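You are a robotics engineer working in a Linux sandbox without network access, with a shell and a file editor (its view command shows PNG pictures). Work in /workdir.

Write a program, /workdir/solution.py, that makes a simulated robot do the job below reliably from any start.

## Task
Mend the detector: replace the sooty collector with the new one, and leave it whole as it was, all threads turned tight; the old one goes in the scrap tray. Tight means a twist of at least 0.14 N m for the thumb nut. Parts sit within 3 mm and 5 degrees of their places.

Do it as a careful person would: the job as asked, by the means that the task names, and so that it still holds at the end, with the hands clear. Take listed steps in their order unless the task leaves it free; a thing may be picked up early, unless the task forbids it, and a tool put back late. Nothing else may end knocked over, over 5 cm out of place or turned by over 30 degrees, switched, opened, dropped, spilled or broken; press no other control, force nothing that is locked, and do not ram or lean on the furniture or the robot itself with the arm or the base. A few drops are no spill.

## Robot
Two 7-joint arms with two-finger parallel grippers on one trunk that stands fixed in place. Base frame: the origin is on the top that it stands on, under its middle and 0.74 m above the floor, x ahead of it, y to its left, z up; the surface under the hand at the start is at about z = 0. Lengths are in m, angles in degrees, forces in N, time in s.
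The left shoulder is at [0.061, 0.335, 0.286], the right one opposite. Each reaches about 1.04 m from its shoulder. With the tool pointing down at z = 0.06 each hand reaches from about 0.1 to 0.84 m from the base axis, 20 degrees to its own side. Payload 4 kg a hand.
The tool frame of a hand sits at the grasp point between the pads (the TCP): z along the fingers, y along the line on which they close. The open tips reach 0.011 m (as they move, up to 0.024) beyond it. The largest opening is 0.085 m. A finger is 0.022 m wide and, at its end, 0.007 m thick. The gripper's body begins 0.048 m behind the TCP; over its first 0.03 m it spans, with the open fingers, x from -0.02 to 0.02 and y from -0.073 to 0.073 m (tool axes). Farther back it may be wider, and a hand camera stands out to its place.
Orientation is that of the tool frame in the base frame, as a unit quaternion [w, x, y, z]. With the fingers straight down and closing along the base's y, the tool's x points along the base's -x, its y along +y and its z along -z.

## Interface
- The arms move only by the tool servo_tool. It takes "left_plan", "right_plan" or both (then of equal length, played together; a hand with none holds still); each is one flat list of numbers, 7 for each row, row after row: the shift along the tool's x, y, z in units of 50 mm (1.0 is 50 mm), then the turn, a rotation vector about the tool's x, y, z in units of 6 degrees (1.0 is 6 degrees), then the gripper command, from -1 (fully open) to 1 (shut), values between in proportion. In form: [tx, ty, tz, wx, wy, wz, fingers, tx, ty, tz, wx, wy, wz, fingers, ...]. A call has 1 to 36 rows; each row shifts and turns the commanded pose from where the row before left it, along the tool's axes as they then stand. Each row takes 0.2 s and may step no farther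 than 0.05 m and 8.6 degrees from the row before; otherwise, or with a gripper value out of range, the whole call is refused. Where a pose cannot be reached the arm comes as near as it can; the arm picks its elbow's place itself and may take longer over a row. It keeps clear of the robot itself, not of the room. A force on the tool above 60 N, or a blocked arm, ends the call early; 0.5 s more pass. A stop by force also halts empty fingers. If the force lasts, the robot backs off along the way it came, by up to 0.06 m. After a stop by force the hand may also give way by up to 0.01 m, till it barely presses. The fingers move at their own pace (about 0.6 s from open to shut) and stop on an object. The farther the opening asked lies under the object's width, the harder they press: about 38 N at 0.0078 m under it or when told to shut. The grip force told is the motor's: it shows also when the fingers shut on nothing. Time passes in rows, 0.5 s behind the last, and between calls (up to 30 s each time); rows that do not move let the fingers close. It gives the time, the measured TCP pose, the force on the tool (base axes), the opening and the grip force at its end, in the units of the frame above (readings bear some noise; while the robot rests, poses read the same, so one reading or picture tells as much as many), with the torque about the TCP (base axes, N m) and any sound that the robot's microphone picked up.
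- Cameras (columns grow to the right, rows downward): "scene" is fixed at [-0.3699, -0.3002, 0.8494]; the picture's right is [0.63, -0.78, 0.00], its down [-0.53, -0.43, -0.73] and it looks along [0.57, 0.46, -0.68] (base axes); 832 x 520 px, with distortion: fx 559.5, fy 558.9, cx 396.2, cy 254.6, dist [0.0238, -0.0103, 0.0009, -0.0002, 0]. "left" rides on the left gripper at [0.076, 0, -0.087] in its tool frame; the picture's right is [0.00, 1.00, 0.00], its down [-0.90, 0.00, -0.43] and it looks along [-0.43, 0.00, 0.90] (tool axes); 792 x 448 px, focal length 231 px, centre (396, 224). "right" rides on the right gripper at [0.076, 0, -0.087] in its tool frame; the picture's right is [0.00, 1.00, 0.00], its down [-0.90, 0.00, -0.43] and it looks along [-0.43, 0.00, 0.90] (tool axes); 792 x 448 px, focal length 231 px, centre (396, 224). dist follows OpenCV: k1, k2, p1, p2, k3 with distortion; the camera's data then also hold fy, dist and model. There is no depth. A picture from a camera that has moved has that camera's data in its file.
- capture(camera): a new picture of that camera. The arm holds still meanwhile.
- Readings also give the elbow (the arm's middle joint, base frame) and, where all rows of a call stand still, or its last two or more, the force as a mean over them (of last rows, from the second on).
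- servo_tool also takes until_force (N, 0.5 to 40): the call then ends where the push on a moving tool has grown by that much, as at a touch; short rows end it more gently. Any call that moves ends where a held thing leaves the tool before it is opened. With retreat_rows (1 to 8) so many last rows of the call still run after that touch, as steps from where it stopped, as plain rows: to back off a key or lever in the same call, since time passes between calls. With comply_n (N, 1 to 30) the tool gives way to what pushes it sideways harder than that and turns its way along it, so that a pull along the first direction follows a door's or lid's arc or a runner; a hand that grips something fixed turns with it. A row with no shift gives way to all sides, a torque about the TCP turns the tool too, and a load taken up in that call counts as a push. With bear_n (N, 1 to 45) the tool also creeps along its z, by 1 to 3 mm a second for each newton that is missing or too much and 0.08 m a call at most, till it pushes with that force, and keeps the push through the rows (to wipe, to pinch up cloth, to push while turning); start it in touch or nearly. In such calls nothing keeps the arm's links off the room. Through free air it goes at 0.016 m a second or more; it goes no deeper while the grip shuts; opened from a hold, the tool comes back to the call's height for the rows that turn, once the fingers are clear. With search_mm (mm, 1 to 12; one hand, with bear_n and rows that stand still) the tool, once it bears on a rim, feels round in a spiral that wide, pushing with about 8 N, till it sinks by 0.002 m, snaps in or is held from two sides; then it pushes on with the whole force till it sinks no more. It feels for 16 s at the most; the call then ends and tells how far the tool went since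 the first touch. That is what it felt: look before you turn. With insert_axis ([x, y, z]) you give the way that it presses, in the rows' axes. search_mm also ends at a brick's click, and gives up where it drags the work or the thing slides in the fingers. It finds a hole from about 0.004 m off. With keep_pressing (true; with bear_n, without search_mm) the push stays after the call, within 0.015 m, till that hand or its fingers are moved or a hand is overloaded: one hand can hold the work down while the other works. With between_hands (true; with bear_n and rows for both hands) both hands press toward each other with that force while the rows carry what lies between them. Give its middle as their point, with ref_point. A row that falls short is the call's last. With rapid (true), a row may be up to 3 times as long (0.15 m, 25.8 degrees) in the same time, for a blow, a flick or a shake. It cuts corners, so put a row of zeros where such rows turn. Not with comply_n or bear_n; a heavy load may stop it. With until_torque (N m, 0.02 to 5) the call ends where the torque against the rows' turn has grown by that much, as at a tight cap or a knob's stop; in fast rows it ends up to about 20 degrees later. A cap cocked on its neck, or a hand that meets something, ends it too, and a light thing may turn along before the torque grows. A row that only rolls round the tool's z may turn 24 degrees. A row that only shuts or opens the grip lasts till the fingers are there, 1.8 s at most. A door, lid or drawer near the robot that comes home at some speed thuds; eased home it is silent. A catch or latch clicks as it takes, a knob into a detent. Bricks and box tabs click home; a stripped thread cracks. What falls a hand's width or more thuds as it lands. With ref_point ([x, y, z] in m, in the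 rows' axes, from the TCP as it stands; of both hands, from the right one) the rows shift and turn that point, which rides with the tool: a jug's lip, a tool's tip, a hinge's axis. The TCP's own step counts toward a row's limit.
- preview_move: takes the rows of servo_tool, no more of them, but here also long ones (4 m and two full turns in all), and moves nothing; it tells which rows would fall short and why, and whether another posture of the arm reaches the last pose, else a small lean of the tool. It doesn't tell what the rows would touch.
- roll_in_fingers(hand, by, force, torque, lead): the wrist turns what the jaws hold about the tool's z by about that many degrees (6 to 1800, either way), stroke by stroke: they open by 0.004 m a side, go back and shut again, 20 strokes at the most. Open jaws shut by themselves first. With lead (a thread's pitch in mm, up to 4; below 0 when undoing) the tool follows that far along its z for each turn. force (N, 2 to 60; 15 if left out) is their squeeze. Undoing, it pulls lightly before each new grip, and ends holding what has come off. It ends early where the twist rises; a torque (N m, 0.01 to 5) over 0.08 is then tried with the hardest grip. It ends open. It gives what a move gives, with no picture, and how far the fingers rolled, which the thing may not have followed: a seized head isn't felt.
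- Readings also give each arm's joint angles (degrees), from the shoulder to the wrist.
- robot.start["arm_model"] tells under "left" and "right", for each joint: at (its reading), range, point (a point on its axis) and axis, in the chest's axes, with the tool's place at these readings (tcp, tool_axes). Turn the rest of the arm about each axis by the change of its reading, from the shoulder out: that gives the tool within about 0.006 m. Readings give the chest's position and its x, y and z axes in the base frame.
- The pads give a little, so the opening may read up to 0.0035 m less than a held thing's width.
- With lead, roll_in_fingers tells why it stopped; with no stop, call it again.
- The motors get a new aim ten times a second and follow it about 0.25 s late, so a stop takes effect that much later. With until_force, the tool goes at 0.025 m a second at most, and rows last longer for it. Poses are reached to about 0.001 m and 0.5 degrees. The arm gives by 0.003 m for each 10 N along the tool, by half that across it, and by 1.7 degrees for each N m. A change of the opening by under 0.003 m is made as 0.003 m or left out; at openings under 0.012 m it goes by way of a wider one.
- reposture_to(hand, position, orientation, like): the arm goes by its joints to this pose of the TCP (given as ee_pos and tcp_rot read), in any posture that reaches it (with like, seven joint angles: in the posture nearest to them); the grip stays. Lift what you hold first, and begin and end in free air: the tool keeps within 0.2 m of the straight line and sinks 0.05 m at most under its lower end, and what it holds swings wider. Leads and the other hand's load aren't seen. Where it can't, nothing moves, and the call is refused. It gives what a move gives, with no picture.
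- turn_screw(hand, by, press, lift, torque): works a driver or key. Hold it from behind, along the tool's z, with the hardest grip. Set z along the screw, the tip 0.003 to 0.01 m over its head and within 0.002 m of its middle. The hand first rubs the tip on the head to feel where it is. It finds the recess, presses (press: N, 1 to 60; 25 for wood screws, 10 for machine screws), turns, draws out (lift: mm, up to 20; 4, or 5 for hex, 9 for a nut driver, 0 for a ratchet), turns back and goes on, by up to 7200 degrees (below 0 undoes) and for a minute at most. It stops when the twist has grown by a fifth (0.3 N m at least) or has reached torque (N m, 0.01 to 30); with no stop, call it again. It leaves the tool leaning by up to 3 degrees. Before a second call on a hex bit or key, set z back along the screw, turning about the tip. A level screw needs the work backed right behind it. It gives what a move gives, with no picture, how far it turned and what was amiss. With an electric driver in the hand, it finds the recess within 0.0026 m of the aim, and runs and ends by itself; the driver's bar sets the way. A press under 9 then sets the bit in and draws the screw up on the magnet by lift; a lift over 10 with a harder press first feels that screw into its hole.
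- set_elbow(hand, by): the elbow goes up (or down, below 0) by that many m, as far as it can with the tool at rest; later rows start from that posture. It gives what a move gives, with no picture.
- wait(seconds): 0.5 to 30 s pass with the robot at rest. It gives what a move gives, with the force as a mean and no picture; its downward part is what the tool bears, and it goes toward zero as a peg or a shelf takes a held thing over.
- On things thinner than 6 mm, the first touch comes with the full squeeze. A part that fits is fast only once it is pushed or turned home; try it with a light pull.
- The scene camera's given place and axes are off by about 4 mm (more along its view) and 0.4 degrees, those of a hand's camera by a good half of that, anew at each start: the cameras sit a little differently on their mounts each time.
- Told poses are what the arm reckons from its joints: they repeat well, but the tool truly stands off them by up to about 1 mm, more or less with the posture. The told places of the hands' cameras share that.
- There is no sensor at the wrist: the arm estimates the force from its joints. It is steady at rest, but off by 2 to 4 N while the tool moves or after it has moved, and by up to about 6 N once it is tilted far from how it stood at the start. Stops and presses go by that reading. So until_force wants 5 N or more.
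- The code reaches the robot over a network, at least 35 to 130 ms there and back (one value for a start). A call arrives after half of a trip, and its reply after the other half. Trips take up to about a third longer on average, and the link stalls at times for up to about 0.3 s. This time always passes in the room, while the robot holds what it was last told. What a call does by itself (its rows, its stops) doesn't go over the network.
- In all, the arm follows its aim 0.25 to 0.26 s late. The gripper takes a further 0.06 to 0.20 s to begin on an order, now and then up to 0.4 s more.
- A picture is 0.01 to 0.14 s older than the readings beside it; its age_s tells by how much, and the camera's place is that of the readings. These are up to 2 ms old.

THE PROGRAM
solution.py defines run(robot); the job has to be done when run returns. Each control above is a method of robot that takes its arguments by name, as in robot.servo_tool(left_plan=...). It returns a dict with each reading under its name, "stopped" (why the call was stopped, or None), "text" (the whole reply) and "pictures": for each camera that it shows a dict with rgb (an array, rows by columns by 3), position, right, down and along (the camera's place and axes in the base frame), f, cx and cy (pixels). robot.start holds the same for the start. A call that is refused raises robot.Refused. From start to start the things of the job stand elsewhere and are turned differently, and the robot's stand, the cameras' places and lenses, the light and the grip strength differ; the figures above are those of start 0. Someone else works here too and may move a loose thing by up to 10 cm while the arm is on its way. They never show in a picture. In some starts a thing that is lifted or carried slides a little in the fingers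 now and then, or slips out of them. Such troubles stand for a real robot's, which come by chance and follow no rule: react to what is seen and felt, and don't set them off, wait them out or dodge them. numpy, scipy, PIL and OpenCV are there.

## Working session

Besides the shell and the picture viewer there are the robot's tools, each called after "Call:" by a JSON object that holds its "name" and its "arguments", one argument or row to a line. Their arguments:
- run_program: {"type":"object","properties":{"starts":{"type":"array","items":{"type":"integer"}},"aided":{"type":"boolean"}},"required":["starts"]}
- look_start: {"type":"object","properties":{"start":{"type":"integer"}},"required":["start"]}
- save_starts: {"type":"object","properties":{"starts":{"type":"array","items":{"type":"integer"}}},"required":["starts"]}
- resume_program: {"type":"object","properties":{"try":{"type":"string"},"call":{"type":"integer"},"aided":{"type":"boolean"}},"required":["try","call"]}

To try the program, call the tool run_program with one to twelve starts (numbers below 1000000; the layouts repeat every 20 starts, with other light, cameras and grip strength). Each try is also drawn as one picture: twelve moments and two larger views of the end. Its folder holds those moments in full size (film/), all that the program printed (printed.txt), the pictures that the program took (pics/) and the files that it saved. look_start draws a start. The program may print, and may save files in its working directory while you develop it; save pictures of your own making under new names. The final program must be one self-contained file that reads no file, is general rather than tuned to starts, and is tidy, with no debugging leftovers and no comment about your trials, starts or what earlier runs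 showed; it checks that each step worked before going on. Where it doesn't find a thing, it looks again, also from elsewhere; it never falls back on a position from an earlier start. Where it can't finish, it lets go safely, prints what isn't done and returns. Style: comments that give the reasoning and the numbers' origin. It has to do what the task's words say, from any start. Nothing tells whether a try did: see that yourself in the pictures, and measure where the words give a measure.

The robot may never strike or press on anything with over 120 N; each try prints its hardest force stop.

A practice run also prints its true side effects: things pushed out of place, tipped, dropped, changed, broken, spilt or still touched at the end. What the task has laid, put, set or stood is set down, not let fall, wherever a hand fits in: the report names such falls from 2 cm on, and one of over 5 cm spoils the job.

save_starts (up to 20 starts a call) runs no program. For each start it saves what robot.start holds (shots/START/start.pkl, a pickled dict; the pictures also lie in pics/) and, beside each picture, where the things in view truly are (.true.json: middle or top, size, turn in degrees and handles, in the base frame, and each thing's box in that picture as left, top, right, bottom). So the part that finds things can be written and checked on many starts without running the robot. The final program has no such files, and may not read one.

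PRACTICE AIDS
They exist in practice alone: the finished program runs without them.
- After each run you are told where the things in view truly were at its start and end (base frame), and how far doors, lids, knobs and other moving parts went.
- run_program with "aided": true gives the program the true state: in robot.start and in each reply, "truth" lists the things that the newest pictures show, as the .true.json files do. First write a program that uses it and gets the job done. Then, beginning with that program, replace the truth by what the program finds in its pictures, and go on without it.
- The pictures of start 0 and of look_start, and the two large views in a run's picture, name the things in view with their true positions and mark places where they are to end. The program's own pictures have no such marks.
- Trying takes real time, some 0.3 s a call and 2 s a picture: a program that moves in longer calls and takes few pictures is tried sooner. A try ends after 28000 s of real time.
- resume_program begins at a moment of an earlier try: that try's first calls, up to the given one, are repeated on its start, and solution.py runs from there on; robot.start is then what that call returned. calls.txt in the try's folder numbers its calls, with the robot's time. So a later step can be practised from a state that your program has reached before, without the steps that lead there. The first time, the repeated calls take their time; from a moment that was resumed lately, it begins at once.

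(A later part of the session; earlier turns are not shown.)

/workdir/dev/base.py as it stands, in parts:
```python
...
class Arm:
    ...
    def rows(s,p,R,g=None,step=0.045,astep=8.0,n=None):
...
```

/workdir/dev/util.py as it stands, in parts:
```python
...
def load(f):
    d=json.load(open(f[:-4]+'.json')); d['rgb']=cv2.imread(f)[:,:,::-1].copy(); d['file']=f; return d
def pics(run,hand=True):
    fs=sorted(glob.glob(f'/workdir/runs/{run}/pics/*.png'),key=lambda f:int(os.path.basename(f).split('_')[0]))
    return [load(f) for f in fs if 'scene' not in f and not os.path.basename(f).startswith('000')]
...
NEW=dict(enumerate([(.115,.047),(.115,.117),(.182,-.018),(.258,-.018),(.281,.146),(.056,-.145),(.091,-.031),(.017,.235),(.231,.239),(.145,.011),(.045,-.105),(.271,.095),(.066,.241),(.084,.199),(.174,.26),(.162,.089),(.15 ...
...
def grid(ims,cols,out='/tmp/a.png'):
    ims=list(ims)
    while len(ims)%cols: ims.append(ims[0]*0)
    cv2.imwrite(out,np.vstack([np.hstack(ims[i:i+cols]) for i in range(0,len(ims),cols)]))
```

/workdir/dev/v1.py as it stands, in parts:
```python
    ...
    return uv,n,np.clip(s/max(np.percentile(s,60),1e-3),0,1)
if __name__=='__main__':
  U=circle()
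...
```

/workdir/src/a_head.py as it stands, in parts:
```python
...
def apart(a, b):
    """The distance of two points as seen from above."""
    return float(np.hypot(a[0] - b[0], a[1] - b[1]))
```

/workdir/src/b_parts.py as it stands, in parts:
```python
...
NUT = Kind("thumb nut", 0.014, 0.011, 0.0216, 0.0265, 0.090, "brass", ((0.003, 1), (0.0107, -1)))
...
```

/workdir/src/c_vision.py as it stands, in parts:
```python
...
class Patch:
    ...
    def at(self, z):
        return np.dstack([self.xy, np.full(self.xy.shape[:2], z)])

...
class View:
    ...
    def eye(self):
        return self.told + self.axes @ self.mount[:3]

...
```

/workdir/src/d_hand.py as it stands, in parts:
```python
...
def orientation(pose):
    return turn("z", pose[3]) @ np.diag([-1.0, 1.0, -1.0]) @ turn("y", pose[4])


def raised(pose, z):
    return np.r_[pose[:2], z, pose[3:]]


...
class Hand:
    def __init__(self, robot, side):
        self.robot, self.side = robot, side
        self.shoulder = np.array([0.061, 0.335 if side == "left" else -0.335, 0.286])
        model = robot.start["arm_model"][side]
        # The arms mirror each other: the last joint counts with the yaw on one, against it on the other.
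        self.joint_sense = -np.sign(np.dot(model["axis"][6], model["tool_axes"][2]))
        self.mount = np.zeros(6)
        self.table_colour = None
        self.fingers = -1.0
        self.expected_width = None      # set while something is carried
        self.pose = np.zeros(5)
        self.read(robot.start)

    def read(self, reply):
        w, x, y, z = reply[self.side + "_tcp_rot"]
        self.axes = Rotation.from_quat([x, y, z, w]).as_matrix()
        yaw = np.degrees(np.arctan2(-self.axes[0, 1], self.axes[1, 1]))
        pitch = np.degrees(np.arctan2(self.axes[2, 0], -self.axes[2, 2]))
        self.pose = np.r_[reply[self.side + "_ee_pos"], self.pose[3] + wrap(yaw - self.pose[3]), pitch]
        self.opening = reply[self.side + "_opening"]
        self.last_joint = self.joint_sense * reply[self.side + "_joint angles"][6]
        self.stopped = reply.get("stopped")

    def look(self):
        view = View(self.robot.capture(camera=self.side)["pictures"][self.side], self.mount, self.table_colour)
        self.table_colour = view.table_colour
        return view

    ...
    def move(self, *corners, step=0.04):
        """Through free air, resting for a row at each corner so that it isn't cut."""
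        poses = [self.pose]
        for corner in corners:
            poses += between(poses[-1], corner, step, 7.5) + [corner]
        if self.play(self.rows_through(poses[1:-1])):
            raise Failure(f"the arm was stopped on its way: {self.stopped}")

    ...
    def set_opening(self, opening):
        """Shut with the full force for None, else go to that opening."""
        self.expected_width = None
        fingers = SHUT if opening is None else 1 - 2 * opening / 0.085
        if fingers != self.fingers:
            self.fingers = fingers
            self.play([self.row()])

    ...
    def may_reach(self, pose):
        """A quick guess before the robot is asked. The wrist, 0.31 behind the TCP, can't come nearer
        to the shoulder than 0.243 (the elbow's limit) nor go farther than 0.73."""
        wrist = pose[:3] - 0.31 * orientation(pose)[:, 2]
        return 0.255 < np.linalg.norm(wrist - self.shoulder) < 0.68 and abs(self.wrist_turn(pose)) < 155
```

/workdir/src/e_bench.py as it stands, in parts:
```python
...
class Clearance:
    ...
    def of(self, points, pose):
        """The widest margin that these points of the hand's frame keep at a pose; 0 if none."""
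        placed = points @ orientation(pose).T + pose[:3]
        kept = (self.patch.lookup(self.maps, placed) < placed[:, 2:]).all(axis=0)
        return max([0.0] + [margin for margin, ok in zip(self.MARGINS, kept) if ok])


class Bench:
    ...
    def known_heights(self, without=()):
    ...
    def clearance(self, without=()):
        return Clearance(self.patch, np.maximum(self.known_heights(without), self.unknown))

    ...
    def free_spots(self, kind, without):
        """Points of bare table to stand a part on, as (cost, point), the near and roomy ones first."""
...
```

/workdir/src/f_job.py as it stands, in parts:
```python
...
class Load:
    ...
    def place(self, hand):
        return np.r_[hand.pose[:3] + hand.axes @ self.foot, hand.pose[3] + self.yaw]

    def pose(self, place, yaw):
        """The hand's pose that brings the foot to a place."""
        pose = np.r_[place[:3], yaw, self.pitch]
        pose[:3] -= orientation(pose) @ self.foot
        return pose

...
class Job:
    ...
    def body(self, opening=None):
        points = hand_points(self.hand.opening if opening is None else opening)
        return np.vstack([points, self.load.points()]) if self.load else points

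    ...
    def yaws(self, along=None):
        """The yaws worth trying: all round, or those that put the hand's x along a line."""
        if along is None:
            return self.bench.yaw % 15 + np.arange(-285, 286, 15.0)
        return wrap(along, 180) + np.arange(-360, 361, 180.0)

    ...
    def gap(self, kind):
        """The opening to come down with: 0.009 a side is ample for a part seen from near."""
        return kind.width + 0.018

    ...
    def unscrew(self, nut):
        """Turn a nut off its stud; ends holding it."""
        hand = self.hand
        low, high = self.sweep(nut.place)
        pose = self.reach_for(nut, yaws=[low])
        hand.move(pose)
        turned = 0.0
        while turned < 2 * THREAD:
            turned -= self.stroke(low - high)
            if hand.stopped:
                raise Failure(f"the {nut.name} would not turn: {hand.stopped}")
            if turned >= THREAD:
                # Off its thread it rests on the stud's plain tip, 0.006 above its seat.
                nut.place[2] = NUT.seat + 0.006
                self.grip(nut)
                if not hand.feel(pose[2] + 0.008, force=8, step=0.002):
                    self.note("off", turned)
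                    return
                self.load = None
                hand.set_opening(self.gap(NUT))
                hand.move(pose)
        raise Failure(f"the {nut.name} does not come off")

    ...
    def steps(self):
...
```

Call:
{"name": "run_program", "arguments": {
  "starts": [0,1,5,19],
  "aided": true
}}

```text
start 0: the program ran to its end; ended at 211 s after 70 calls; force stops 0; side effects: fid nut0 is still touched; picture: runs/018_start0/film.png
truly, at the start (base frame, m): new collector middle [0.115, 0.047, 0.022], turned -99.0 degrees; detector chimney middle [0.138, 0.135, 0.083], turned -90.0 degrees; clamp plate middle [0.138, 0.135, 0.085], turned -90.0 degrees; thumb nut middle [0.138, 0.185, 0.097], turned -90.0 degrees; thumb nut middle [0.138, 0.085, 0.097], turned -90.0 degrees; scrap tray top [0.118, -0.165, 0.004], turned -90.0 degrees; leaflet middle [0.392, 0.1, 0.133], turned -102.0 degrees; scrap tray middle [0.118, -0.165, 0.013], turned -90.0 degrees
truly, at the end (base frame, m): new collector middle [0.115, 0.047, 0.022], turned -99.0 degrees; detector chimney middle [0.138, 0.135, 0.083], turned -90.0 degrees; clamp plate middle [0.138, 0.135, 0.085], turned -90.0 degrees; thumb nut middle [0.139, 0.184, 0.286], turned 39.0 degrees; thumb nut middle [0.226, 0.236, 0.007], turned 135.0 degrees; sooty collector middle [0.138, 0.135, 0.07], turned -90.0 degrees; scrap tray top [0.118, -0.165, 0.004], turned -90.0 degrees; leaflet middle [0.392, 0.1, 0.133], turned -102.0 degrees
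Stopped while taking off the second nut: found no clear way to a free place on the table.
Not done: taking off the second nut; taking off the clamp plate; taking off the chimney; taking off the insulator ring; scrapping the sooty collector; fitting the new collector; fitting the insulator ring; fitting the chimney; fitting the clamp plate; screwing on the first nut; screwing on the second nut; tightening the first nut again.

start 1: the program ran to its end; ended at 128 s after 56 calls; force stops 0; side effects: fid nut1 is still touched; picture: runs/018_start1/film.png
truly, at the start (base frame, m): new collector middle [0.115, 0.117, 0.022], turned -140.0 degrees; detector chimney middle [0.038, 0.135, 0.083], turned -90.0 degrees; clamp plate middle [0.038, 0.135, 0.085], turned -90.0 degrees; thumb nut middle [0.038, 0.185, 0.097], turned -90.0 degrees; thumb nut middle [0.038, 0.085, 0.097], turned -90.0 degrees; leaflet middle [0.309, 0.256, 0.133], turned -93.0 degrees
truly, at the end (base frame, m): new collector middle [0.115, 0.117, 0.022], turned -140.0 degrees; detector chimney middle [0.038, 0.135, 0.083], turned -90.0 degrees; clamp plate middle [0.038, 0.135, 0.085], turned -90.0 degrees; thumb nut middle [0.038, 0.185, 0.097], turned -90.0 degrees; thumb nut middle [0.038, 0.086, 0.286], turned -14.0 degrees; sooty collector middle [0.038, 0.135, 0.07], turned -90.0 degrees; scrap tray top [0.018, -0.165, 0.004], turned -90.0 degrees; leaflet middle [0.309, 0.256, 0.133], turned -93.0 degrees; scrap tray middle [0.018, -0.165, 0.013], turned -90.0 degrees
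Stopped while taking off the first nut: found no clear way to a free place on the table.
Not done: taking off the first nut; taking off the second nut; taking off the clamp plate; taking off the chimney; taking off the insulator ring; scrapping the sooty collector; fitting the new collector; fitting the insulator ring; fitting the chimney; fitting the clamp plate; screwing on the first nut; screwing on the second nut; tightening the first nut again.

start 5: the program ran to its end; ended at 108 s after 43 calls; force stops 0; side effects: fid nut1 is still touched; picture: runs/018_start5/film.png
truly, at the start (base frame, m): new collector middle [0.056, -0.145, 0.022], turned 26.0 degrees; detector chimney middle [0.138, 0.085, 0.083], turned -90.0 degrees; clamp plate middle [0.138, 0.085, 0.085], turned -90.0 degrees; thumb nut middle [0.138, 0.135, 0.097], turned -90.0 degrees; thumb nut middle [0.138, 0.035, 0.097], turned -90.0 degrees; scrap tray top [0.184, -0.058, 0.004], turned -179.0 degrees; leaflet middle [0.456, 0.03, 0.133], turned -100.0 degrees
truly, at the end (base frame, m): new collector middle [0.056, -0.145, 0.022], turned 26.0 degrees; detector chimney middle [0.138, 0.085, 0.083], turned -90.0 degrees; clamp plate middle [0.138, 0.085, 0.085], turned -90.0 degrees; thumb nut middle [0.138, 0.135, 0.097], turned -90.0 degrees; thumb nut middle [0.139, 0.035, 0.287], turned 29.0 degrees; sooty collector middle [0.138, 0.085, 0.07], turned -90.0 degrees; scrap tray top [0.184, -0.058, 0.004], turned -179.0 degrees; scrap tray middle [0.184, -0.058, 0.013], turned -179.0 degrees; leaflet middle [0.456, 0.03, 0.133], turned -100.0 degrees
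Stopped while taking off the first nut: found no clear way to a free place on the table.
Not done: taking off the first nut; taking off the second nut; taking off the clamp plate; taking off the chimney; taking off the insulator ring; scrapping the sooty collector; fitting the new collector; fitting the insulator ring; fitting the chimney; fitting the clamp plate; screwing on the first nut; screwing on the second nut; tightening the first nut again.

start 19: the program ran to its end; ended at 133 s after 59 calls; force stops 0; side effects: fid nut0 is still touched; picture: runs/018_start19/film.png
truly, at the start (base frame, m): new collector middle [0.148, 0.03, 0.022], turned 59.0 degrees; detector chimney middle [0.062, -0.135, 0.083], turned 90.0 degrees; clamp plate middle [0.062, -0.135, 0.085], turned 90.0 degrees; thumb nut middle [0.062, -0.185, 0.097], turned 90.0 degrees; thumb nut middle [0.062, -0.085, 0.097], turned 90.0 degrees; sooty collector middle [0.062, -0.135, 0.07], turned 90.0 degrees; scrap tray top [0.082, 0.165, 0.004], turned 90.0 degrees
truly, at the end (base frame, m): new collector middle [0.148, 0.03, 0.022], turned 59.0 degrees; detector chimney middle [0.062, -0.135, 0.083], turned 90.0 degrees; clamp plate middle [0.062, -0.135, 0.085], turned 90.0 degrees; thumb nut middle [0.061, -0.184, 0.286], turned -171.0 degrees; thumb nut middle [0.062, -0.085, 0.097], turned 90.0 degrees; sooty collector middle [0.062, -0.135, 0.07], turned 90.0 degrees; scrap tray top [0.082, 0.165, 0.004], turned 90.0 degrees; leaflet middle [-0.239, -0.089, 0.133], turned 93.0 degrees
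Stopped while taking off the first nut: found no clear way to a free place on the table.
Not done: taking off the first nut; taking off the second nut; taking off the clamp plate; taking off the chimney; taking off the insulator ring; scrapping the sooty collector; fitting the new collector; fitting the insulator ring; fitting the chimney; fitting the clamp plate; screwing on the first nut; screwing on the second nut; tightening the first nut again.
```

```bash
cd /workdir && for s in 0 1 5 19; do echo == $s; grep -v "joints allow" runs/018_start$s/log.txt | cut -c1-260; done
```

```text
== 0
0 t=0 STEP finding the parts
      T 
15 t=18 candidate new collector 3.25 [0.1130 0.0465 0.0000 0.0000]
15 t=18 STEP taking off the first nut
      T new c[0.115, 0.047, 0.022]y-99.0t0 detec[0.138, 0.135, 0.083]y-90.0t0 clamp[0.138, 0.135, 0.085]y-90.0t0 thumb[0.138, 0.185, 0.097]y-90.0t0 thumb[0.138, 0.085, 0.097]y-90.0t0 sooty[0.138, 0.135, 0.07]y-90.0t0
20 t=25 sight first thumb nut 1.00 0.98 [0.1366 0.0841 0.0900 89.8]
23 t=28 sight first thumb nut 0.52 0.55 [0.1367 0.0839 0.0900 89.8]
23 t=28 two views first thumb nut [0.1366 0.0841 0.0900 89.8] [0.1364 0.0850 0.1165 -221.2 -0.1210]
      T thumb[0.138, 0.185, 0.097]y-90.0t0 thumb[0.138, 0.085, 0.097]y-90.0t0
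38 t=103 off 2304.00
      T thumb[0.138, 0.185, 0.097]y-90.0t0 thumb[0.136, 0.083, 0.11]y36.0t0
42 t=110 sight first thumb nut 0.99 0.89 [0.2251 0.2347 0.0400 149.8]
42 t=110 in hand first thumb nut [-1.4 -1.2 0.0 0.0]
      T thumb[0.138, 0.185, 0.097]y-90.0t0 thumb[0.227, 0.236, 0.047]y138.0t0
44 t=113 set down first thumb nut True [0.2246 0.2351 0.0032 149.7]
      T thumb[0.138, 0.185, 0.097]y-90.0t0 thumb[0.226, 0.236, 0.01]y138.0t0
46 t=116 STEP taking off the second nut
      T new c[0.115, 0.047, 0.022]y-99.0t0 detec[0.138, 0.135, 0.083]y-90.0t0 clamp[0.138, 0.135, 0.085]y-90.0t0 thumb[0.138, 0.185, 0.097]y-90.0t0 thumb[0.226, 0.236, 0.007]y135.0t0
50 t=120 sight second thumb nut 1.00 1.00 [0.1367 0.1842 0.0900 89.8]
53 t=124 sight second thumb nut 1.00 1.00 [0.1367 0.1841 0.0900 89.8]
53 t=124 two views second thumb nut [0.1366 0.1842 0.0897 89.8] [0.1365 0.1843 0.1170 -209.1 -0.0288]
      T thumb[0.138, 0.185, 0.097]y-90.0t0 thumb[0.226, 0.236, 0.007]y135.0t0
68 t=208 off 2304.00
      T thumb[0.138, 0.184, 0.111]y39.0t0 thumb[0.226, 0.236, 0.007]y135.0t0
END T new c[0.115, 0.047, 0.022]y-99.0t0 detec[0.138, 0.135, 0.083]y-90.0t0 clamp[0.138, 0.135, 0.085]y-90.0t0 thumb[0.139, 0.184, 0.286]y39.0t0 thumb[0.226, 0.236, 0.007]y135.0t0
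== 1
0 t=0 STEP finding the parts
      T 
15 t=18 candidate new collector 4.45 [0.1145 0.1185 0.0000 0.0000]
15 t=18 STEP taking off the first nut
      T new c[0.115, 0.117, 0.022]y-140.0t0 detec[0.038, 0.135, 0.083]y-90.0t0 clamp[0.038, 0.135, 0.085]y-90.0t0 thumb[0.038, 0.185, 0.097]y-90.0t0 thumb[0.038, 0.085, 0.097]y-90.0t0 sooty[0.038, 0.135, 0.07]y-90.0t0
20 t=23 sight first thumb nut 1.00 0.93 [0.0372 0.0857 0.0900 89.8]
23 t=26 sight first thumb nut 0.99 0.86 [0.0378 0.0862 0.0900 89.8]
23 t=26 two views first thumb nut [0.0366 0.0855 0.0885 89.8] [0.0377 0.0860 0.1158 -157.5 0.3594]
      T thumb[0.038, 0.185, 0.097]y-90.0t0 thumb[0.038, 0.085, 0.097]y-90.0t0
54 t=124 off 2304.00
      T thumb[0.038, 0.185, 0.097]y-90.0t0 thumb[0.038, 0.086, 0.111]y-14.0t0
END T new c[0.115, 0.117, 0.022]y-140.0t0 detec[0.038, 0.135, 0.083]y-90.0t0 clamp[0.038, 0.135, 0.085]y-90.0t0 thumb[0.038, 0.185, 0.097]y-90.0t0 thumb[0.038, 0.086, 0.286]y-14.0t0
== 5
0 t=0 STEP finding the parts
      T 
15 t=17 candidate new collector 1.92 [0.0575 -0.1455 0.0000 0.0000]
18 t=22 sight new collector 0.55 0.60 [0.0578 -0.1454 0.0000 0.0000]
18 t=22 STEP taking off the first nut
      T new c[0.056, -0.145, 0.022]y26.0t0 detec[0.138, 0.085, 0.083]y-90.0t0 clamp[0.138, 0.085, 0.085]y-90.0t0 thumb[0.138, 0.135, 0.097]y-90.0t0 thumb[0.138, 0.035, 0.097]y-90.0t0
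23 t=27 sight first thumb nut 0.99 0.86 [0.1399 0.0351 0.0900 90.0]
26 t=30 sight first thumb nut 0.99 0.73 [0.1391 0.0352 0.0900 90.0]
26 t=30 two views first thumb nut [0.1405 0.0353 0.0916 90.0] [0.1403 0.0347 0.1162 -172.1 0.0000]
      T thumb[0.138, 0.135, 0.097]y-90.0t0 thumb[0.138, 0.035, 0.097]y-90.0t0
41 t=105 off 2304.00
      T thumb[0.138, 0.135, 0.097]y-90.0t0 thumb[0.138, 0.035, 0.111]y29.0t1
END T new c[0.056, -0.145, 0.022]y26.0t0 detec[0.138, 0.085, 0.083]y-90.0t0 clamp[0.138, 0.085, 0.085]y-90.0t0 thumb[0.138, 0.135, 0.097]y-90.0t0 thumb[0.139, 0.035, 0.287]y29.0t1
== 19
0 t=0 STEP finding the parts
      T 
15 t=18 candidate new collector 1.73 [0.1475 0.0300 0.0000 0.0000]
18 t=22 sight new collector 0.99 0.71 [0.1481 0.0300 -0.0000 0.0000]
18 t=22 STEP taking off the first nut
      T new c[0.148, 0.03, 0.022]y59.0t0 detec[0.062, -0.135, 0.083]y90.0t0 clamp[0.062, -0.135, 0.085]y90.0t0 thumb[0.062, -0.185, 0.097]y90.0t0 thumb[0.062, -0.085, 0.097]y90.0t0 sooty[0.062, -0.135, 0.07]y90.0t0
23 t=27 sight first thumb nut 1.00 0.95 [0.0616 -0.1851 0.0900 89.9]
26 t=30 sight first thumb nut 1.00 0.93 [0.0616 -0.1853 0.0901 89.9]
26 t=30 two views first thumb nut [0.0618 -0.1854 0.0905 89.9] [0.0620 -0.1854 0.1159 141.2 0.0320]
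      T thumb[0.062, -0.185, 0.097]y90.0t0 thumb[0.062, -0.085, 0.097]y90.0t0
57 t=130 off 2304.00
      T thumb[0.061, -0.185, 0.111]y-171.0t0 thumb[0.062, -0.085, 0.097]y90.0t0
END T new c[0.148, 0.03, 0.022]y59.0t0 detec[0.062, -0.135, 0.083]y90.0t0 clamp[0.062, -0.135, 0.085]y90.0t0 thumb[0.061, -0.184, 0.286]y-171.0t0 thumb[0.062, -0.085, 0.097]y90.0t0 sooty[0.062, -0.135, 0.07]y90.0t0
```

```bash
cd /workdir && ls runs/018_start1 runs/018_start1/pics runs/016_start2/pics && cat runs/018_start1/pics/$(ls runs/018_start1/pics | grep json | tail -1) && cat dev/v2.py && head -30 runs/018_start1/calls.txt
```

```text
runs/016_start2/pics:
000_left.json
000_left.png
000_right.json
000_right.png
000_scene.json
000_scene.png
003_right.json
003_right.png
004_scene.json
004_scene.png
005_right.json
005_right.png
009_right.json
009_right.png
013_right.json
013_right.png
016_right.json
016_right.png
021_right.json
021_right.png

runs/018_start1:
calls.txt
film
film.png
log.txt
pics
printed.txt
solution.py

runs/018_start1/pics:
000_left.json
000_left.png
000_right.json
000_right.png
000_scene.json
000_scene.png
003_right.json
003_right.png
007_right.json
007_right.png
010_right.json
010_right.png
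014_right.json
014_right.png
017_right.json
017_right.png
023_right.json
023_right.png
027_right.json
027_right.png
{"position": [0.1069, 0.1162, 0.2028], "right": [0.384, -0.9233, 0.0005], "down": [-0.8361, -0.3475, 0.4246], "along": [-0.3918, -0.1635, -0.9054], "f": 230.9, "cx": 396.0, "cy": 224.0, "age_s": 0.111}import sys; sys.path.insert(0,'/workdir/dev')
from util import *
for f in ('a_head','b_parts','c_vision'): exec(open(f'/workdir/src/{f}.py').read())
import time
ims=[]
for s in (1,2,3,4,5,6,7,8,9,10,18,19):
    t0=time.time()
    P=pics(f'016_start{s}'); m=np.zeros(6); O=View(P[0],m); V=[View(p,m,O.table_colour) for p in P[-4:]]
    room=Patch((0.15,0),0.45,0.003)
    sc,c,yaw=find_rectangle(tinted(O,room,0.088,'brass',-1),room,PLATE_SIZE)
    st,ct,yt=find_rectangle(tinted(O,room,TRAY_RIM,'red',1),room,TRAY_SIZE)
    pl,ag=calibrate(V,c,yaw)
    print(s,'plate',round(sc,2),np.round((c-DET[s])*1e3),yaw,'tray',round(st,2),ct.round(3),yt,'cal',np.round(m[:3]*1e3,1),np.degrees(m[3:]).round(2),np.round((pl[2][:2]-DET[s])*1e3,1),round(ag,2),end=' ')
    print('plate',[(np.round((f[:2]-pl[2][:2])*1e3,1).tolist(),round(f[2]*1e3,1),round(f[3],1),round(a,2)) for f,a in [fit([v],PLATE,(*c,0.08,yaw),0.003) for v in V[:2]]])
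    pa=Patch((0.15,0.03),0.3,0.0015)
    S=[rim_score(v,COLLECTOR,0,pa) for v in [O]+V]
    tot=sum(np.maximum(x,0)**2 for x in S)
    print('    coll',[(round(a,2),int(np.linalg.norm(p-NEW[s])*1e3)) for a,p in peaks(tot,pa,4)],'single',[round(float(cv2.dilate(x,pa.disc(0.004))[tuple(np.rint((np.array(NEW[s])-pa.origin)/pa.step).astype(int)[::-1])]),2) for x in S],'ov',[(round(a,2),int(np.linalg.norm(p-NEW[s])*1e3)) for a,p in peaks(S[0],pa,3)],round(time.time()-t0,1))
    d=np.abs((room.xy-c)@turn('z',yaw)[:2,:2])-[0.09,0.035]; d=d.max(-1)
    bare=bare_table(O,room,(d>0)&(d<0.02))
    im=np.nan_to_num(O.sample('grey',room.at(0)))*110; im=np.clip(np.dstack([im,im+40*bare,im]),0,255).astype(np.uint8)
    lx,ly,la=LEAF[s]; q=np.array([[.21,.0965],[-.21,.0965],[-.21,-.0965],[.21,-.0965]])@turn('z',la)[:2,:2].T+[lx,ly]
    cv2.polylines(im,[np.int32((q-room.origin)/room.step)],1,(0,0,255))
    ims.append(cv2.resize(im,None,fx=1.3,fy=1.3))
grid(ims,4)
1 0.1 s preview_move
2 2.2 s servo_tool
3 2.2 s capture
4 3.5 s preview_move
5 7.4 s servo_tool
6 7.5 s capture
7 7.9 s preview_move
8 11.1 s servo_tool
9 11.1 s capture
10 11.5 s preview_move
11 14.7 s servo_tool
12 14.7 s capture
13 15.1 s preview_move
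14 18.1 s servo_tool
15 18.1 s capture
16 20.2 s preview_move
17 21.3 s servo_tool
18 21.7 s preview_move
19 23.0 s servo_tool
20 23.1 s capture
21 23.9 s servo_tool
22 26.1 s servo_tool
23 26.1 s capture
24 27.0 s servo_tool
25 30.8 s servo_tool
26 34.5 s servo_tool
27 38.3 s servo_tool
28 41.9 s servo_tool
29 45.7 s servo_tool
30 49.5 s servo_tool
```

```bash
cd /workdir && cat > dev/mock.py <<'E'
# planning-only mock: real survey pictures, ideal sensing afterwards
import sys,pickle,glob,time,traceback; sys.path.insert(0,'/workdir/dev')
from util import *
import importlib.util
src=''.join(open(f).read() for f in sorted(glob.glob('/workdir/src/[a-f]_*.py')))
open('/tmp/sol_mock.py','w').write(src)
spec=importlib.util.spec_from_file_location('sol_mock','/tmp/sol_mock.py'); S=importlib.util.module_from_spec(spec); sys.modules['sol_mock']=S; spec.loader.exec_module(S)
from scipy.spatial.transform import Rotation as Rot
class Arm:
    def __init__(s,m,chest):
        s.at=np.radians(m['at']); s.P=np.array(m['point'])+chest; s.A=np.array(m['axis']); s.A/=np.linalg.norm(s.A,axis=1)[:,None]
        s.t=np.array(m['tcp'])+chest; s.R=Rot.from_matrix(np.array(m['tool_axes']).T).as_matrix(); s.lim=np.radians(m['range']); s.q=s.at.copy()
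    def fk(s,q):
        R=np.eye(3); t=np.zeros(3); P=[];A=[]
        for i in range(7):
            P.append(R@s.P[i]+t); A.append(R@s.A[i])
            r=Rot.from_rotvec(s.A[i]*(q[i]-s.at[i])).as_matrix(); t=R@(s.P[i]-r@s.P[i])+t; R=R@r
        return R@s.t+t,R@s.R,np.array(P),np.array(A)
    def ik(s,q,p,R):
        q=q.copy()
        for it in range(30):
            t,r,P,A=s.fk(q); e=np.r_[p-t,0.3*Rot.from_matrix(R@r.T).as_rotvec()]
            if np.linalg.norm(e)<1e-4 and it>0: break
            J=np.vstack([np.cross(A,t-P).T,0.3*A.T])
            Ji=J.T@np.linalg.inv(J@J.T+1e-5*np.eye(6)); null=np.zeros(7); null[2]=-0.2*q[2]; 
            dq=Ji@e+(np.eye(7)-Ji@J)@null*(it<3); dq*=min(1,0.3/max(abs(dq).max(),1e-9))
            q=np.clip(q+dq,s.lim[:,0],s.lim[:,1])
        return q,np.linalg.norm(e)<2e-3
class Robot:
    class Refused(Exception): pass
    def __init__(s,n,P):
        s.start=pickle.load(open(f'/workdir/shots/{n}/start.pkl','rb')); s.P=P; s.k=0; s.st={k:v for k,v in s.start.items()}
        s.arm={d:Arm(s.start['arm_model'][d],np.array(s.start['chest position'])) for d in('left','right')}
        s.pose={d:(np.array(s.start[d+'_ee_pos']),Rot.from_quat(np.roll(s.start[d+'_tcp_rot'],-1)).as_matrix()) for d in('left','right')}
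        s.width=0.02; s.previews=0; s.bad=0; s.rows=0
    def _run(s,kw,commit):
        d='left' if 'left_plan' in kw else 'right'; rows=np.array(kw[d+'_plan']).reshape(-1,7); p,R=s.pose[d]; q=s.arm[d].q; ok=True
        if len(rows)>36: raise s.Refused('rows')
        for r in rows:
            if commit:
                assert np.linalg.norm(r[:3])<=1.0001,r
                assert np.linalg.norm(r[3:6])<=8.6/6 or (np.abs(r[[0,1,2,3,4]]).max()<1e-9 and abs(r[5])<=4.0001),r
            p=p+R@r[:3]*0.05; R=R@Rot.from_rotvec(r[3:6]*6,degrees=True).as_matrix()
            if np.abs(r[:6]).max()>0: q,good=s.arm[d].ik(q,p,R); ok&=good
            if not ok and not commit: break
        if commit:
            s.rows+=len(rows)+2.5
            if not ok: print('   !! fell short',p.round(3),np.degrees(q).round())
            s.pose[d]=(p,R); s.arm[d].q=q
            s.st.update({d+'_ee_pos':list(p),d+'_tcp_rot':list(np.roll(Rot.from_matrix(R).as_quat(),1)),d+'_joint angles':list(np.degrees(q)),d+'_opening':s.width if rows[-1,6]==1 else (1-rows[-1,6])*0.0425})
        return ok
    def servo_tool(s,**kw): s._run(kw,True); return dict(s.st,stopped=None,text='')
    def preview_move(s,**kw):
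        ok=s._run(kw,False); s.previews+=1; s.bad+=not ok; return {'text':'ok' if ok else 'would fall short'}
    def capture(s,camera):
        p=s.P[s.k] if s.k<len(s.P) else s.P[0]; s.k+=1; return {'pictures':{camera:p}}
def survey_pics(n):
    for run in sorted(glob.glob(f'/workdir/runs/*_start{n}'),reverse=True):
        k=int(os.path.basename(run)[:3])
        if k>=18:
            P=pics(os.path.basename(run))
            if len(P)>=5: return P[:5]
        if k==16: P=pics(os.path.basename(run)); return [P[0]]+P[-4:]
def make(n,verbose=True):
    P=survey_pics(n)
    if P is None: return None,None
    r=Robot(n,P); job=S.Job(r); J=S.Job
    job.note=lambda *a:None
    def sight(part,view,within,*a,**k):
        if part.name=='new collector' and not part.seated and not job.load: return np.array([*NEW[n],0,0])
        return part.place.copy()
    job.sight=sight
    return r,job
def play(n,verbose=True):
    r,job=make(n)
    if job is None: return
    fit0=S.fit; t0=time.time()
    ap=job.approach
    def approach(poses,*a,**k):
        p=ap(poses,*a,**k)
        if verbose: print('     ->',k.get('what',a[-1] if a and isinstance(a[-1],str) else ''),p.round(3).tolist())
        return p
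    job.approach=approach
    try:
        for i,(name,step) in enumerate(job.steps()):
            if verbose: print('  ',name)
            step()
            if i==0:
                S.fit=lambda views,kind,place,**k:(np.array(place),1.0)
                job.find_tray=lambda view=None:None
                patch_after_survey(r,job)
        print(n,'OK',f'sim {r.rows*0.2:.0f}s previews {r.previews} bad {r.bad} cpu {time.time()-t0:.0f}',[ (p.name[:8],p.place[:2].round(2).tolist()) for p in job.bench.parts if not p.seated])
    except S.Failure as e: print(n,'FAIL',name,e)
    finally: S.fit=fit0
    return job
def patch_after_survey(r,job):
    g=job.grip
    def grip(part): r.width=part.kind.width; return g(part)
    job.grip=grip
    sw=job.sweep
    def sweep(p):
        o=sw(p); print('     sweep',np.round(o)) if V else None; return o
    job.sweep=sweep
    feel=job.hand.feel
    def f(z,force=6,step=0.003,over=None):
        if job.load and z<job.hand.pose[2] and over is not None: feel(over[2],force,step,over); return True
        return feel(z,force,step,over)
    job.hand.feel=f
    def tighten(nut,pose,span): job.hand.set_opening(job.gap(S.NUT)); job.hand.move(S.raised(pose,pose[2]+S.HOVER))
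    job.tighten=tighten
    job.stroke=lambda d,**k:d*20
V=False
def picture(job,out):
    b=job.bench; h=np.maximum(b.known_heights(),b.unknown)
    im=np.dstack([np.clip(h*2000,0,255),b.bare*120,np.clip(b.unknown*900,0,255)]).astype(np.uint8)
    return cv2.flip(cv2.transpose(im),-1)[60:420]
if __name__=='__main__':
    V='-v' in sys.argv; ims=[]
    for n in [int(a) for a in sys.argv[1:] if a!='-v'] or range(20):
        job=play(n,V)
        if job: im=picture(job,None).copy(); cv2.putText(im,str(n),(5,20),0,0.7,(255,255,255),2); ims.append(im)
    grid(ims,min(4,len(ims)))
E
python dev/mock.py -v 0 1 5 19
```

```text
   finding the parts
     -> the detector [0.135, 0.129, 0.16, 40.851, 0.0]
     -> the detector [0.135, 0.129, 0.16, -34.149, 0.0]
     -> the detector [0.135, 0.129, 0.16, -109.149, 0.0]
     -> the detector [0.135, 0.129, 0.16, -184.149, 0.0]
   taking off the first nut
     sweep [-206.  -14.]
     -> the first thumb nut [0.136, 0.084, 0.116, -206.355, 0.0]
0 FAIL taking off the first nut found no clear way to a free place on the table
   finding the parts
     -> the detector [0.039, 0.138, 0.16, 52.577, 0.0]
     -> the detector [0.039, 0.138, 0.16, -22.423, 0.0]
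     -> the detector [0.039, 0.138, 0.16, -97.423, 0.0]
     -> the detector [0.039, 0.138, 0.16, -172.423, 0.0]
   taking off the first nut
     sweep [-169.  -73.]
     -> the first thumb nut [0.038, 0.086, 0.116, -169.052, 0.0]
1 FAIL taking off the first nut found no clear way to a free place on the table
   finding the parts
     -> the detector [0.138, 0.087, 0.16, 39.984, 0.0]
     -> the detector [0.138, 0.087, 0.16, -35.016, 0.0]
     -> the detector [0.138, 0.087, 0.16, -110.016, 0.0]
     -> the detector [0.138, 0.087, 0.16, -185.016, 0.0]
     -> a place to look from [0.058, -0.145, 0.13, -194.979, 15.0]
   taking off the first nut
     sweep [-162.   30.]
     -> the first thumb nut [0.139, 0.035, 0.116, -161.718, 0.0]
5 FAIL taking off the first nut found no clear way to a free place on the table
   finding the parts
     -> the detector [0.06, -0.135, 0.16, -49.953, 0.0]
     -> the detector [0.06, -0.135, 0.16, 25.047, 0.0]
     -> the detector [0.06, -0.135, 0.16, 100.047, 0.0]
     -> the detector [0.06, -0.135, 0.16, 175.047, 0.0]
     -> a place to look from [0.148, 0.03, 0.13, 179.885, 0.0]
   taking off the first nut
     sweep [-49.  47.]
     -> the first thumb nut [0.062, -0.185, 0.116, -49.494, 0.0]
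   !! fell short [ 0.062 -0.185  0.157] [  57.   81. -109.   84.   83.  110.   -4.]
   !! fell short [ 0.062 -0.185  0.126] [  58.   87. -112.   86.   89.  112.   -5.]
   !! fell short [ 0.062 -0.185  0.116] [  59.   91. -115.   87.   92.  115.  175.]
19 FAIL taking off the first nut found no clear way to a free place on the table
```

```bash
cd /workdir && cat > /tmp/d1.py <<'E'
import sys; sys.path.insert(0,'/workdir/dev')
from mock import *
job=play(0,False)
b=job.bench; load=job.load; h=job.hand
print(h.pose,load.foot,load.yaw,load.pitch)
sp=b.free_spots(S.NUT,(load.part,)); print(len(sp),[(round(c,3),p.round(3).tolist()) for c,p in sp[:10]])
spots=[(c,p) for c,p in sp if 0.27 < S.apart(p,h.shoulder) < 0.6 and np.hypot(*p) > 0.14][:25]
print(len(spots))
near=job.clearance(); pts=job.body(job.gap(S.NUT))
for c,p in spots[:5]:
    for yaw in job.yaws()[::4]:
        pose=load.pose((*p,0),yaw); print(pose.round(3),h.may_reach(pose),[near.of(pts,S.raised(pose,pose[2]+dz)) for dz in(0.002,0.04)], (pts@S.orientation(pose).T+pose[:3])[:,2].min())
E
python /tmp/d1.py
```

```text
0 FAIL taking off the first nut found no clear way to a free place on the table
[ 1.36484053e-01  8.42321099e-02  1.39499999e-01 -2.06354754e+02
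  0.00000000e+00] [0.     0.     0.0205] 270.0 0.0
841 [(np.float64(0.013), [0.034, 0.14]), (np.float64(0.013), [0.034, 0.124]), (np.float64(0.016), [0.034, 0.108]), (np.float64(0.024), [0.034, 0.092]), (np.float64(0.029), [0.018, 0.14]), (np.float64(0.029), [0.018, 0.124]), (np.float64(0.03), [0.034, 0.156]), (np.float64(0.031), [0.018, 0.156]), (np.float64(0.032), [0.018, 0.108]), (np.float64(0.034), [0.05, 0.14])]
25
[ 3.40000e-02  1.40000e-01  2.00000e-02 -2.70248e+02  0.00000e+00] False [0.0, 0.004] -0.00350000000000001
[ 3.40000e-02  1.40000e-01  2.00000e-02 -2.10248e+02  0.00000e+00] True [0.0, 0.022] -0.00350000000000001
[ 3.40000e-02  1.40000e-01  2.00000e-02 -1.50248e+02  0.00000e+00] True [0.0, 0.022] -0.00350000000000001
[ 3.4000e-02  1.4000e-01  2.0000e-02 -9.0248e+01  0.0000e+00] True [0.0, 0.004] -0.00350000000000001
[ 3.4000e-02  1.4000e-01  2.0000e-02 -3.0248e+01  0.0000e+00] True [0.0, 0.004] -0.00350000000000001
[3.4000e-02 1.4000e-01 2.0000e-02 2.9752e+01 0.0000e+00] True [0.0, 0.004] -0.00350000000000001
[3.4000e-02 1.4000e-01 2.0000e-02 8.9752e+01 0.0000e+00] False [0.0, 0.004] -0.00350000000000001
[3.40000e-02 1.40000e-01 2.00000e-02 1.49752e+02 0.00000e+00] False [0.0, 0.022] -0.00350000000000001
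[3.40000e-02 1.40000e-01 2.00000e-02 2.09752e+02 0.00000e+00] False [0.0, 0.022] -0.00350000000000001
[3.40000e-02 1.40000e-01 2.00000e-02 2.69752e+02 0.00000e+00] False [0.0, 0.004] -0.00350000000000001
[ 1.80000e-02  1.40000e-01  2.00000e-02 -2.70248e+02  0.00000e+00] False [0.0, 0.01] -0.00350000000000001
[ 1.80000e-02  1.40000e-01  2.00000e-02 -2.10248e+02  0.00000e+00] True [0.0, 0.022] -0.00350000000000001
[ 1.80000e-02  1.40000e-01  2.00000e-02 -1.50248e+02  0.00000e+00] True [0.0, 0.022] -0.00350000000000001
[ 1.8000e-02  1.4000e-01  2.0000e-02 -9.0248e+01  0.0000e+00] True [0.0, 0.01] -0.00350000000000001
[ 1.8000e-02  1.4000e-01  2.0000e-02 -3.0248e+01  0.0000e+00] True [0.0, 0.0] -0.00350000000000001
[1.8000e-02 1.4000e-01 2.0000e-02 2.9752e+01 0.0000e+00] True [0.0, 0.0] -0.00350000000000001
[1.8000e-02 1.4000e-01 2.0000e-02 8.9752e+01 0.0000e+00] False [0.0, 0.01] -0.00350000000000001
[1.80000e-02 1.40000e-01 2.00000e-02 1.49752e+02 0.00000e+00] False [0.0, 0.022] -0.00350000000000001
[1.80000e-02 1.40000e-01 2.00000e-02 2.09752e+02 0.00000e+00] False [0.0, 0.022] -0.00350000000000001
[1.80000e-02 1.40000e-01 2.00000e-02 2.69752e+02 0.00000e+00] False [0.0, 0.01] -0.00350000000000001
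[ 3.40000e-02  1.56000e-01  2.00000e-02 -2.70248e+02  0.00000e+00] False [0.0, 0.004] -0.00350000000000001
[ 3.40000e-02  1.56000e-01  2.00000e-02 -2.10248e+02  0.00000e+00] True [0.0, 0.022] -0.00350000000000001
[ 3.40000e-02  1.56000e-01  2.00000e-02 -1.50248e+02  0.00000e+00] True [0.0, 0.022] -0.00350000000000001
[ 3.4000e-02  1.5600e-01  2.0000e-02 -9.0248e+01  0.0000e+00] True [0.0, 0.004] -0.00350000000000001
[ 3.4000e-02  1.5600e-01  2.0000e-02 -3.0248e+01  0.0000e+00] True [0.0, 0.004] -0.00350000000000001
[3.4000e-02 1.5600e-01 2.0000e-02 2.9752e+01 0.0000e+00] True [0.0, 0.004] -0.00350000000000001
[3.4000e-02 1.5600e-01 2.0000e-02 8.9752e+01 0.0000e+00] False [0.0, 0.004] -0.00350000000000001
[3.40000e-02 1.56000e-01 2.00000e-02 1.49752e+02 0.00000e+00] False [0.0, 0.022] -0.00350000000000001
[3.40000e-02 1.56000e-01 2.00000e-02 2.09752e+02 0.00000e+00] False [0.0, 0.022] -0.00350000000000001
[3.40000e-02 1.56000e-01 2.00000e-02 2.69752e+02 0.00000e+00] False [0.0, 0.004] -0.00350000000000001
[ 1.80000e-02  1.56000e-01  2.00000e-02 -2.70248e+02  0.00000e+00] False [0.0, 0.01] -0.00350000000000001
[ 1.80000e-02  1.56000e-01  2.00000e-02 -2.10248e+02  0.00000e+00] True [0.0, 0.022] -0.00350000000000001
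[ 1.80000e-02  1.56000e-01  2.00000e-02 -1.50248e+02  0.00000e+00] True [0.0, 0.022] -0.00350000000000001
[ 1.8000e-02  1.5600e-01  2.0000e-02 -9.0248e+01  0.0000e+00] True [0.0, 0.01] -0.00350000000000001
[ 1.8000e-02  1.5600e-01  2.0000e-02 -3.0248e+01  0.0000e+00] True [0.0, 0.0] -0.00350000000000001
[1.8000e-02 1.5600e-01 2.0000e-02 2.9752e+01 0.0000e+00] True [0.0, 0.0] -0.00350000000000001
[1.8000e-02 1.5600e-01 2.0000e-02 8.9752e+01 0.0000e+00] False [0.0, 0.01] -0.00350000000000001
[1.80000e-02 1.56000e-01 2.00000e-02 1.49752e+02 0.00000e+00] False [0.0, 0.022] -0.00350000000000001
[1.80000e-02 1.56000e-01 2.00000e-02 2.09752e+02 0.00000e+00] False [0.0, 0.022] -0.00350000000000001
[1.80000e-02 1.56000e-01 2.00000e-02 2.69752e+02 0.00000e+00] False [0.0, 0.01] -0.00350000000000001
[ 5.00000e-02  1.40000e-01  2.00000e-02 -2.70248e+02  0.00000e+00] False [0.0, 0.0] -0.00350000000000001
[ 5.00000e-02  1.40000e-01  2.00000e-02 -2.10248e+02  0.00000e+00] True [0.0, 0.01] -0.00350000000000001
[ 5.00000e-02  1.40000e-01  2.00000e-02 -1.50248e+02  0.00000e+00] True [0.0, 0.01] -0.00350000000000001
[ 5.0000e-02  1.4000e-01  2.0000e-02 -9.0248e+01  0.0000e+00] True [0.0, 0.0] -0.00350000000000001
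[ 5.0000e-02  1.4000e-01  2.0000e-02 -3.0248e+01  0.0000e+00] True [0.0, 0.01] -0.00350000000000001
[5.0000e-02 1.4000e-01 2.0000e-02 2.9752e+01 0.0000e+00] True [0.0, 0.01] -0.00350000000000001
[5.0000e-02 1.4000e-01 2.0000e-02 8.9752e+01 0.0000e+00] False [0.0, 0.0] -0.00350000000000001
[5.00000e-02 1.40000e-01 2.00000e-02 1.49752e+02 0.00000e+00] False [0.0, 0.01] -0.00350000000000001
[5.00000e-02 1.40000e-01 2.00000e-02 2.09752e+02 0.00000e+00] False [0.0, 0.01] -0.00350000000000001
[5.00000e-02 1.40000e-01 2.00000e-02 2.69752e+02 0.00000e+00] False [0.0, 0.0] -0.00350000000000001
```

View /tmp/a.png

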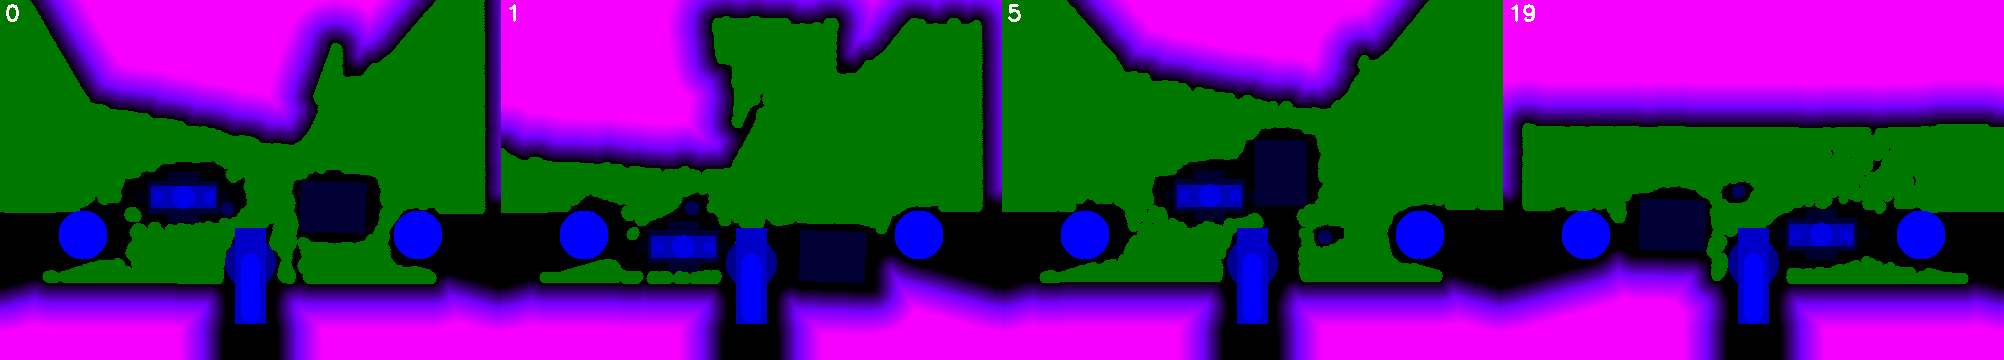

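```bash
cd /workdir && python - <<'E'
p='src/f_job.py'; s=open(p).read()
s=s.replace('''                nut.place[2] = NUT.seat + 0.006
                self.grip(nut)
''','''                nut.place[2] = NUT.seat + 0.006
                pose[2] = nut.place[2] + NUT.grip
                hand.move(pose)
                self.grip(nut)
''')
open(p,'w').write(s)
E
time python dev/mock.py 0 1 2 3 4 5 6 7 8 9 10 18 19 2>&1 | cut -c1-250
```

```text
0 FAIL scrapping the sooty collector found no clear way to the scrap tray
1 FAIL scrapping the sooty collector found no clear way to the scrap tray
2 FAIL scrapping the sooty collector found no clear way to the scrap tray
3 FAIL scrapping the sooty collector found no clear way to the scrap tray
4 FAIL scrapping the sooty collector found no clear way to the scrap tray
5 FAIL scrapping the sooty collector found no clear way to the scrap tray
   !! fell short [0.05  0.14  0.046] [  54.   95. -106.   99.   92.  107.  175.]
   !! fell short [0.05  0.14  0.038] [ 62.  54. -50. 100.  51.  52.  46.]
   !! fell short [0.05  0.14  0.029] [  53.   94. -102.  100.   92.  103.  175.]
   !! fell short [0.05  0.14  0.026] [ 62.  55. -48. 100.  52.  50.  45.]
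6 FAIL taking off the clamp plate found no clear way to the clamp plate
7 FAIL scrapping the sooty collector found no clear way to the scrap tray
8 FAIL scrapping the sooty collector found no clear way to the scrap tray
9 FAIL scrapping the sooty collector found no clear way to the scrap tray
   !! fell short [0.137 0.135 0.158] [ 109.   87.  123.   76.  -80.  117. -175.]
   !! fell short [0.137 0.135 0.154] [100.  33.  30.  96. -19.  57. -72.]
   !! fell short [0.137 0.135 0.126] [ 113.   90.  121.   87.  -83.  117. -175.]
   !! fell short [0.137 0.135 0.116] [106.  39.  41.  98. -30.  54. -62.]
   !! fell short [0.137 0.135 0.116] [ 115.   91.  120.   91.  -84.  117. -175.]
   !! fell short [0.137 0.135 0.116] [112.  42.  51.  99. -38.  58. -55.]
   !! fell short [0.137 0.135 0.121] [ 114.   91.  121.   89.  -84.  117. -175.]
   !! fell short [0.137 0.135 0.122] [106.  38.  41.  98. -30.  55. -62.]
   !! fell short [0.258 0.092 0.046] [  28.   95. -107.  100.   92.  107.  175.]
   !! fell short [0.258 0.092 0.039] [ 31.  59. -60. 101.  60.  59.  36.]
   !! fell short [0.258 0.092 0.03 ] [  27.   94. -103.  101.   92.  103.  175.]
   !! fell short [0.258 0.092 0.027] [ 31.  60. -58. 101.  61.  57.  35.]
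10 FAIL taking off the clamp plate found no clear way to the clamp plate
18 FAIL scrapping the sooty collector found no clear way to the scrap tray
   !! fell short [ 0.062 -0.185  0.157] [  57.   81. -109.   84.   83.  110.   -4.]
   !! fell short [ 0.062 -0.185  0.126] [  58.   87. -112.   86.   89.  112.   -5.]
   !! fell short [ 0.062 -0.185  0.116] [  59.   91. -115.   87.   92.  115.  175.]
   !! fell short [ 0.062 -0.185  0.121] [  57.   88. -111.   86.   89.  111.   -5.]
19 FAIL taking off the first nut found no clear way to a free place on the table
real	2m20.125s
user	2m22.355s
sys	0m3.090s
```

```bash
cd /workdir && python - <<'E'
p='dev/mock.py'; s=open(p).read()
a=s.index("    def ik(s,q,p,R):"); b=s.index("class Robot:")
s=s[:a]+'''    def ik(s,q,p,R):
        q=q.copy(); q[2]*=0.7; free=[0,1,3,4,5,6]
        for it in range(25):
            t,r,P,A=s.fk(q); e=np.r_[p-t,0.3*Rot.from_matrix(R@r.T).as_rotvec()]
            if np.linalg.norm(e)<3e-4: break
            J=np.vstack([np.cross(A,t-P).T,0.3*A.T])[:,free]
            dq=J.T@np.linalg.solve(J@J.T+1e-5*np.eye(6),e); dq*=min(1,0.3/max(abs(dq).max(),1e-9))
            q[free]+=dq; q=np.clip(q,s.lim[:,0],s.lim[:,1])
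        return q,np.linalg.norm(e)<2e-3
'''+s[b:]
s=s.replace("s.previews+=1; s.bad+=not ok;","s.previews+=1; s.bad+=not ok; (print('      pv',s.why) if V and not ok else None);")
s=s.replace("            if not ok and not commit: break","            if not ok and not commit: s.why=(p.round(3).tolist(),np.degrees(q).round().tolist()); break")
open(p,'w').write(s)
E
python dev/mock.py -v 0 2>&1 | cut -c1-250 | head -80
```

```text
   finding the parts
     -> the detector [0.135, 0.129, 0.16, 40.312, 0.0]
     -> the detector [0.135, 0.129, 0.16, -34.688, 0.0]
     -> the detector [0.135, 0.129, 0.16, -109.688, 0.0]
     -> the detector [0.135, 0.129, 0.16, -184.688, 0.0]
   taking off the first nut
     sweep [-197.   -5.]
     -> the first thumb nut [0.136, 0.084, 0.116, -196.575, 0.0]
     -> a free place on the table [0.226, 0.236, 0.026, -120.248, 0.0]
   taking off the second nut
     sweep [-195.   -3.]
     -> the second thumb nut [0.137, 0.184, 0.116, -194.659, 0.0]
     -> a free place on the table [0.002, 0.156, 0.026, -180.248, 0.0]
   taking off the clamp plate
     -> the clamp plate [0.137, 0.134, 0.105, -90.248, 0.0]
     -> a free place on the table [0.306, -0.212, 0.025, -180.248, 0.0]
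   taking off the chimney
     -> the chimney [0.137, 0.134, 0.118, -135.248, 0.0]
     -> a free place on the table [0.242, 0.156, 0.068, -30.248, 0.0]
   taking off the insulator ring
     -> the insulator ring [0.137, 0.134, 0.085, -30.248, 0.0]
     -> a free place on the table [0.05, 0.188, 0.026, -0.248, 0.0]
   scrapping the sooty collector
     -> the sooty collector [0.137, 0.134, 0.094, -0.248, -12.0]
0 FAIL scrapping the sooty collector found no clear way to the scrap tray
```

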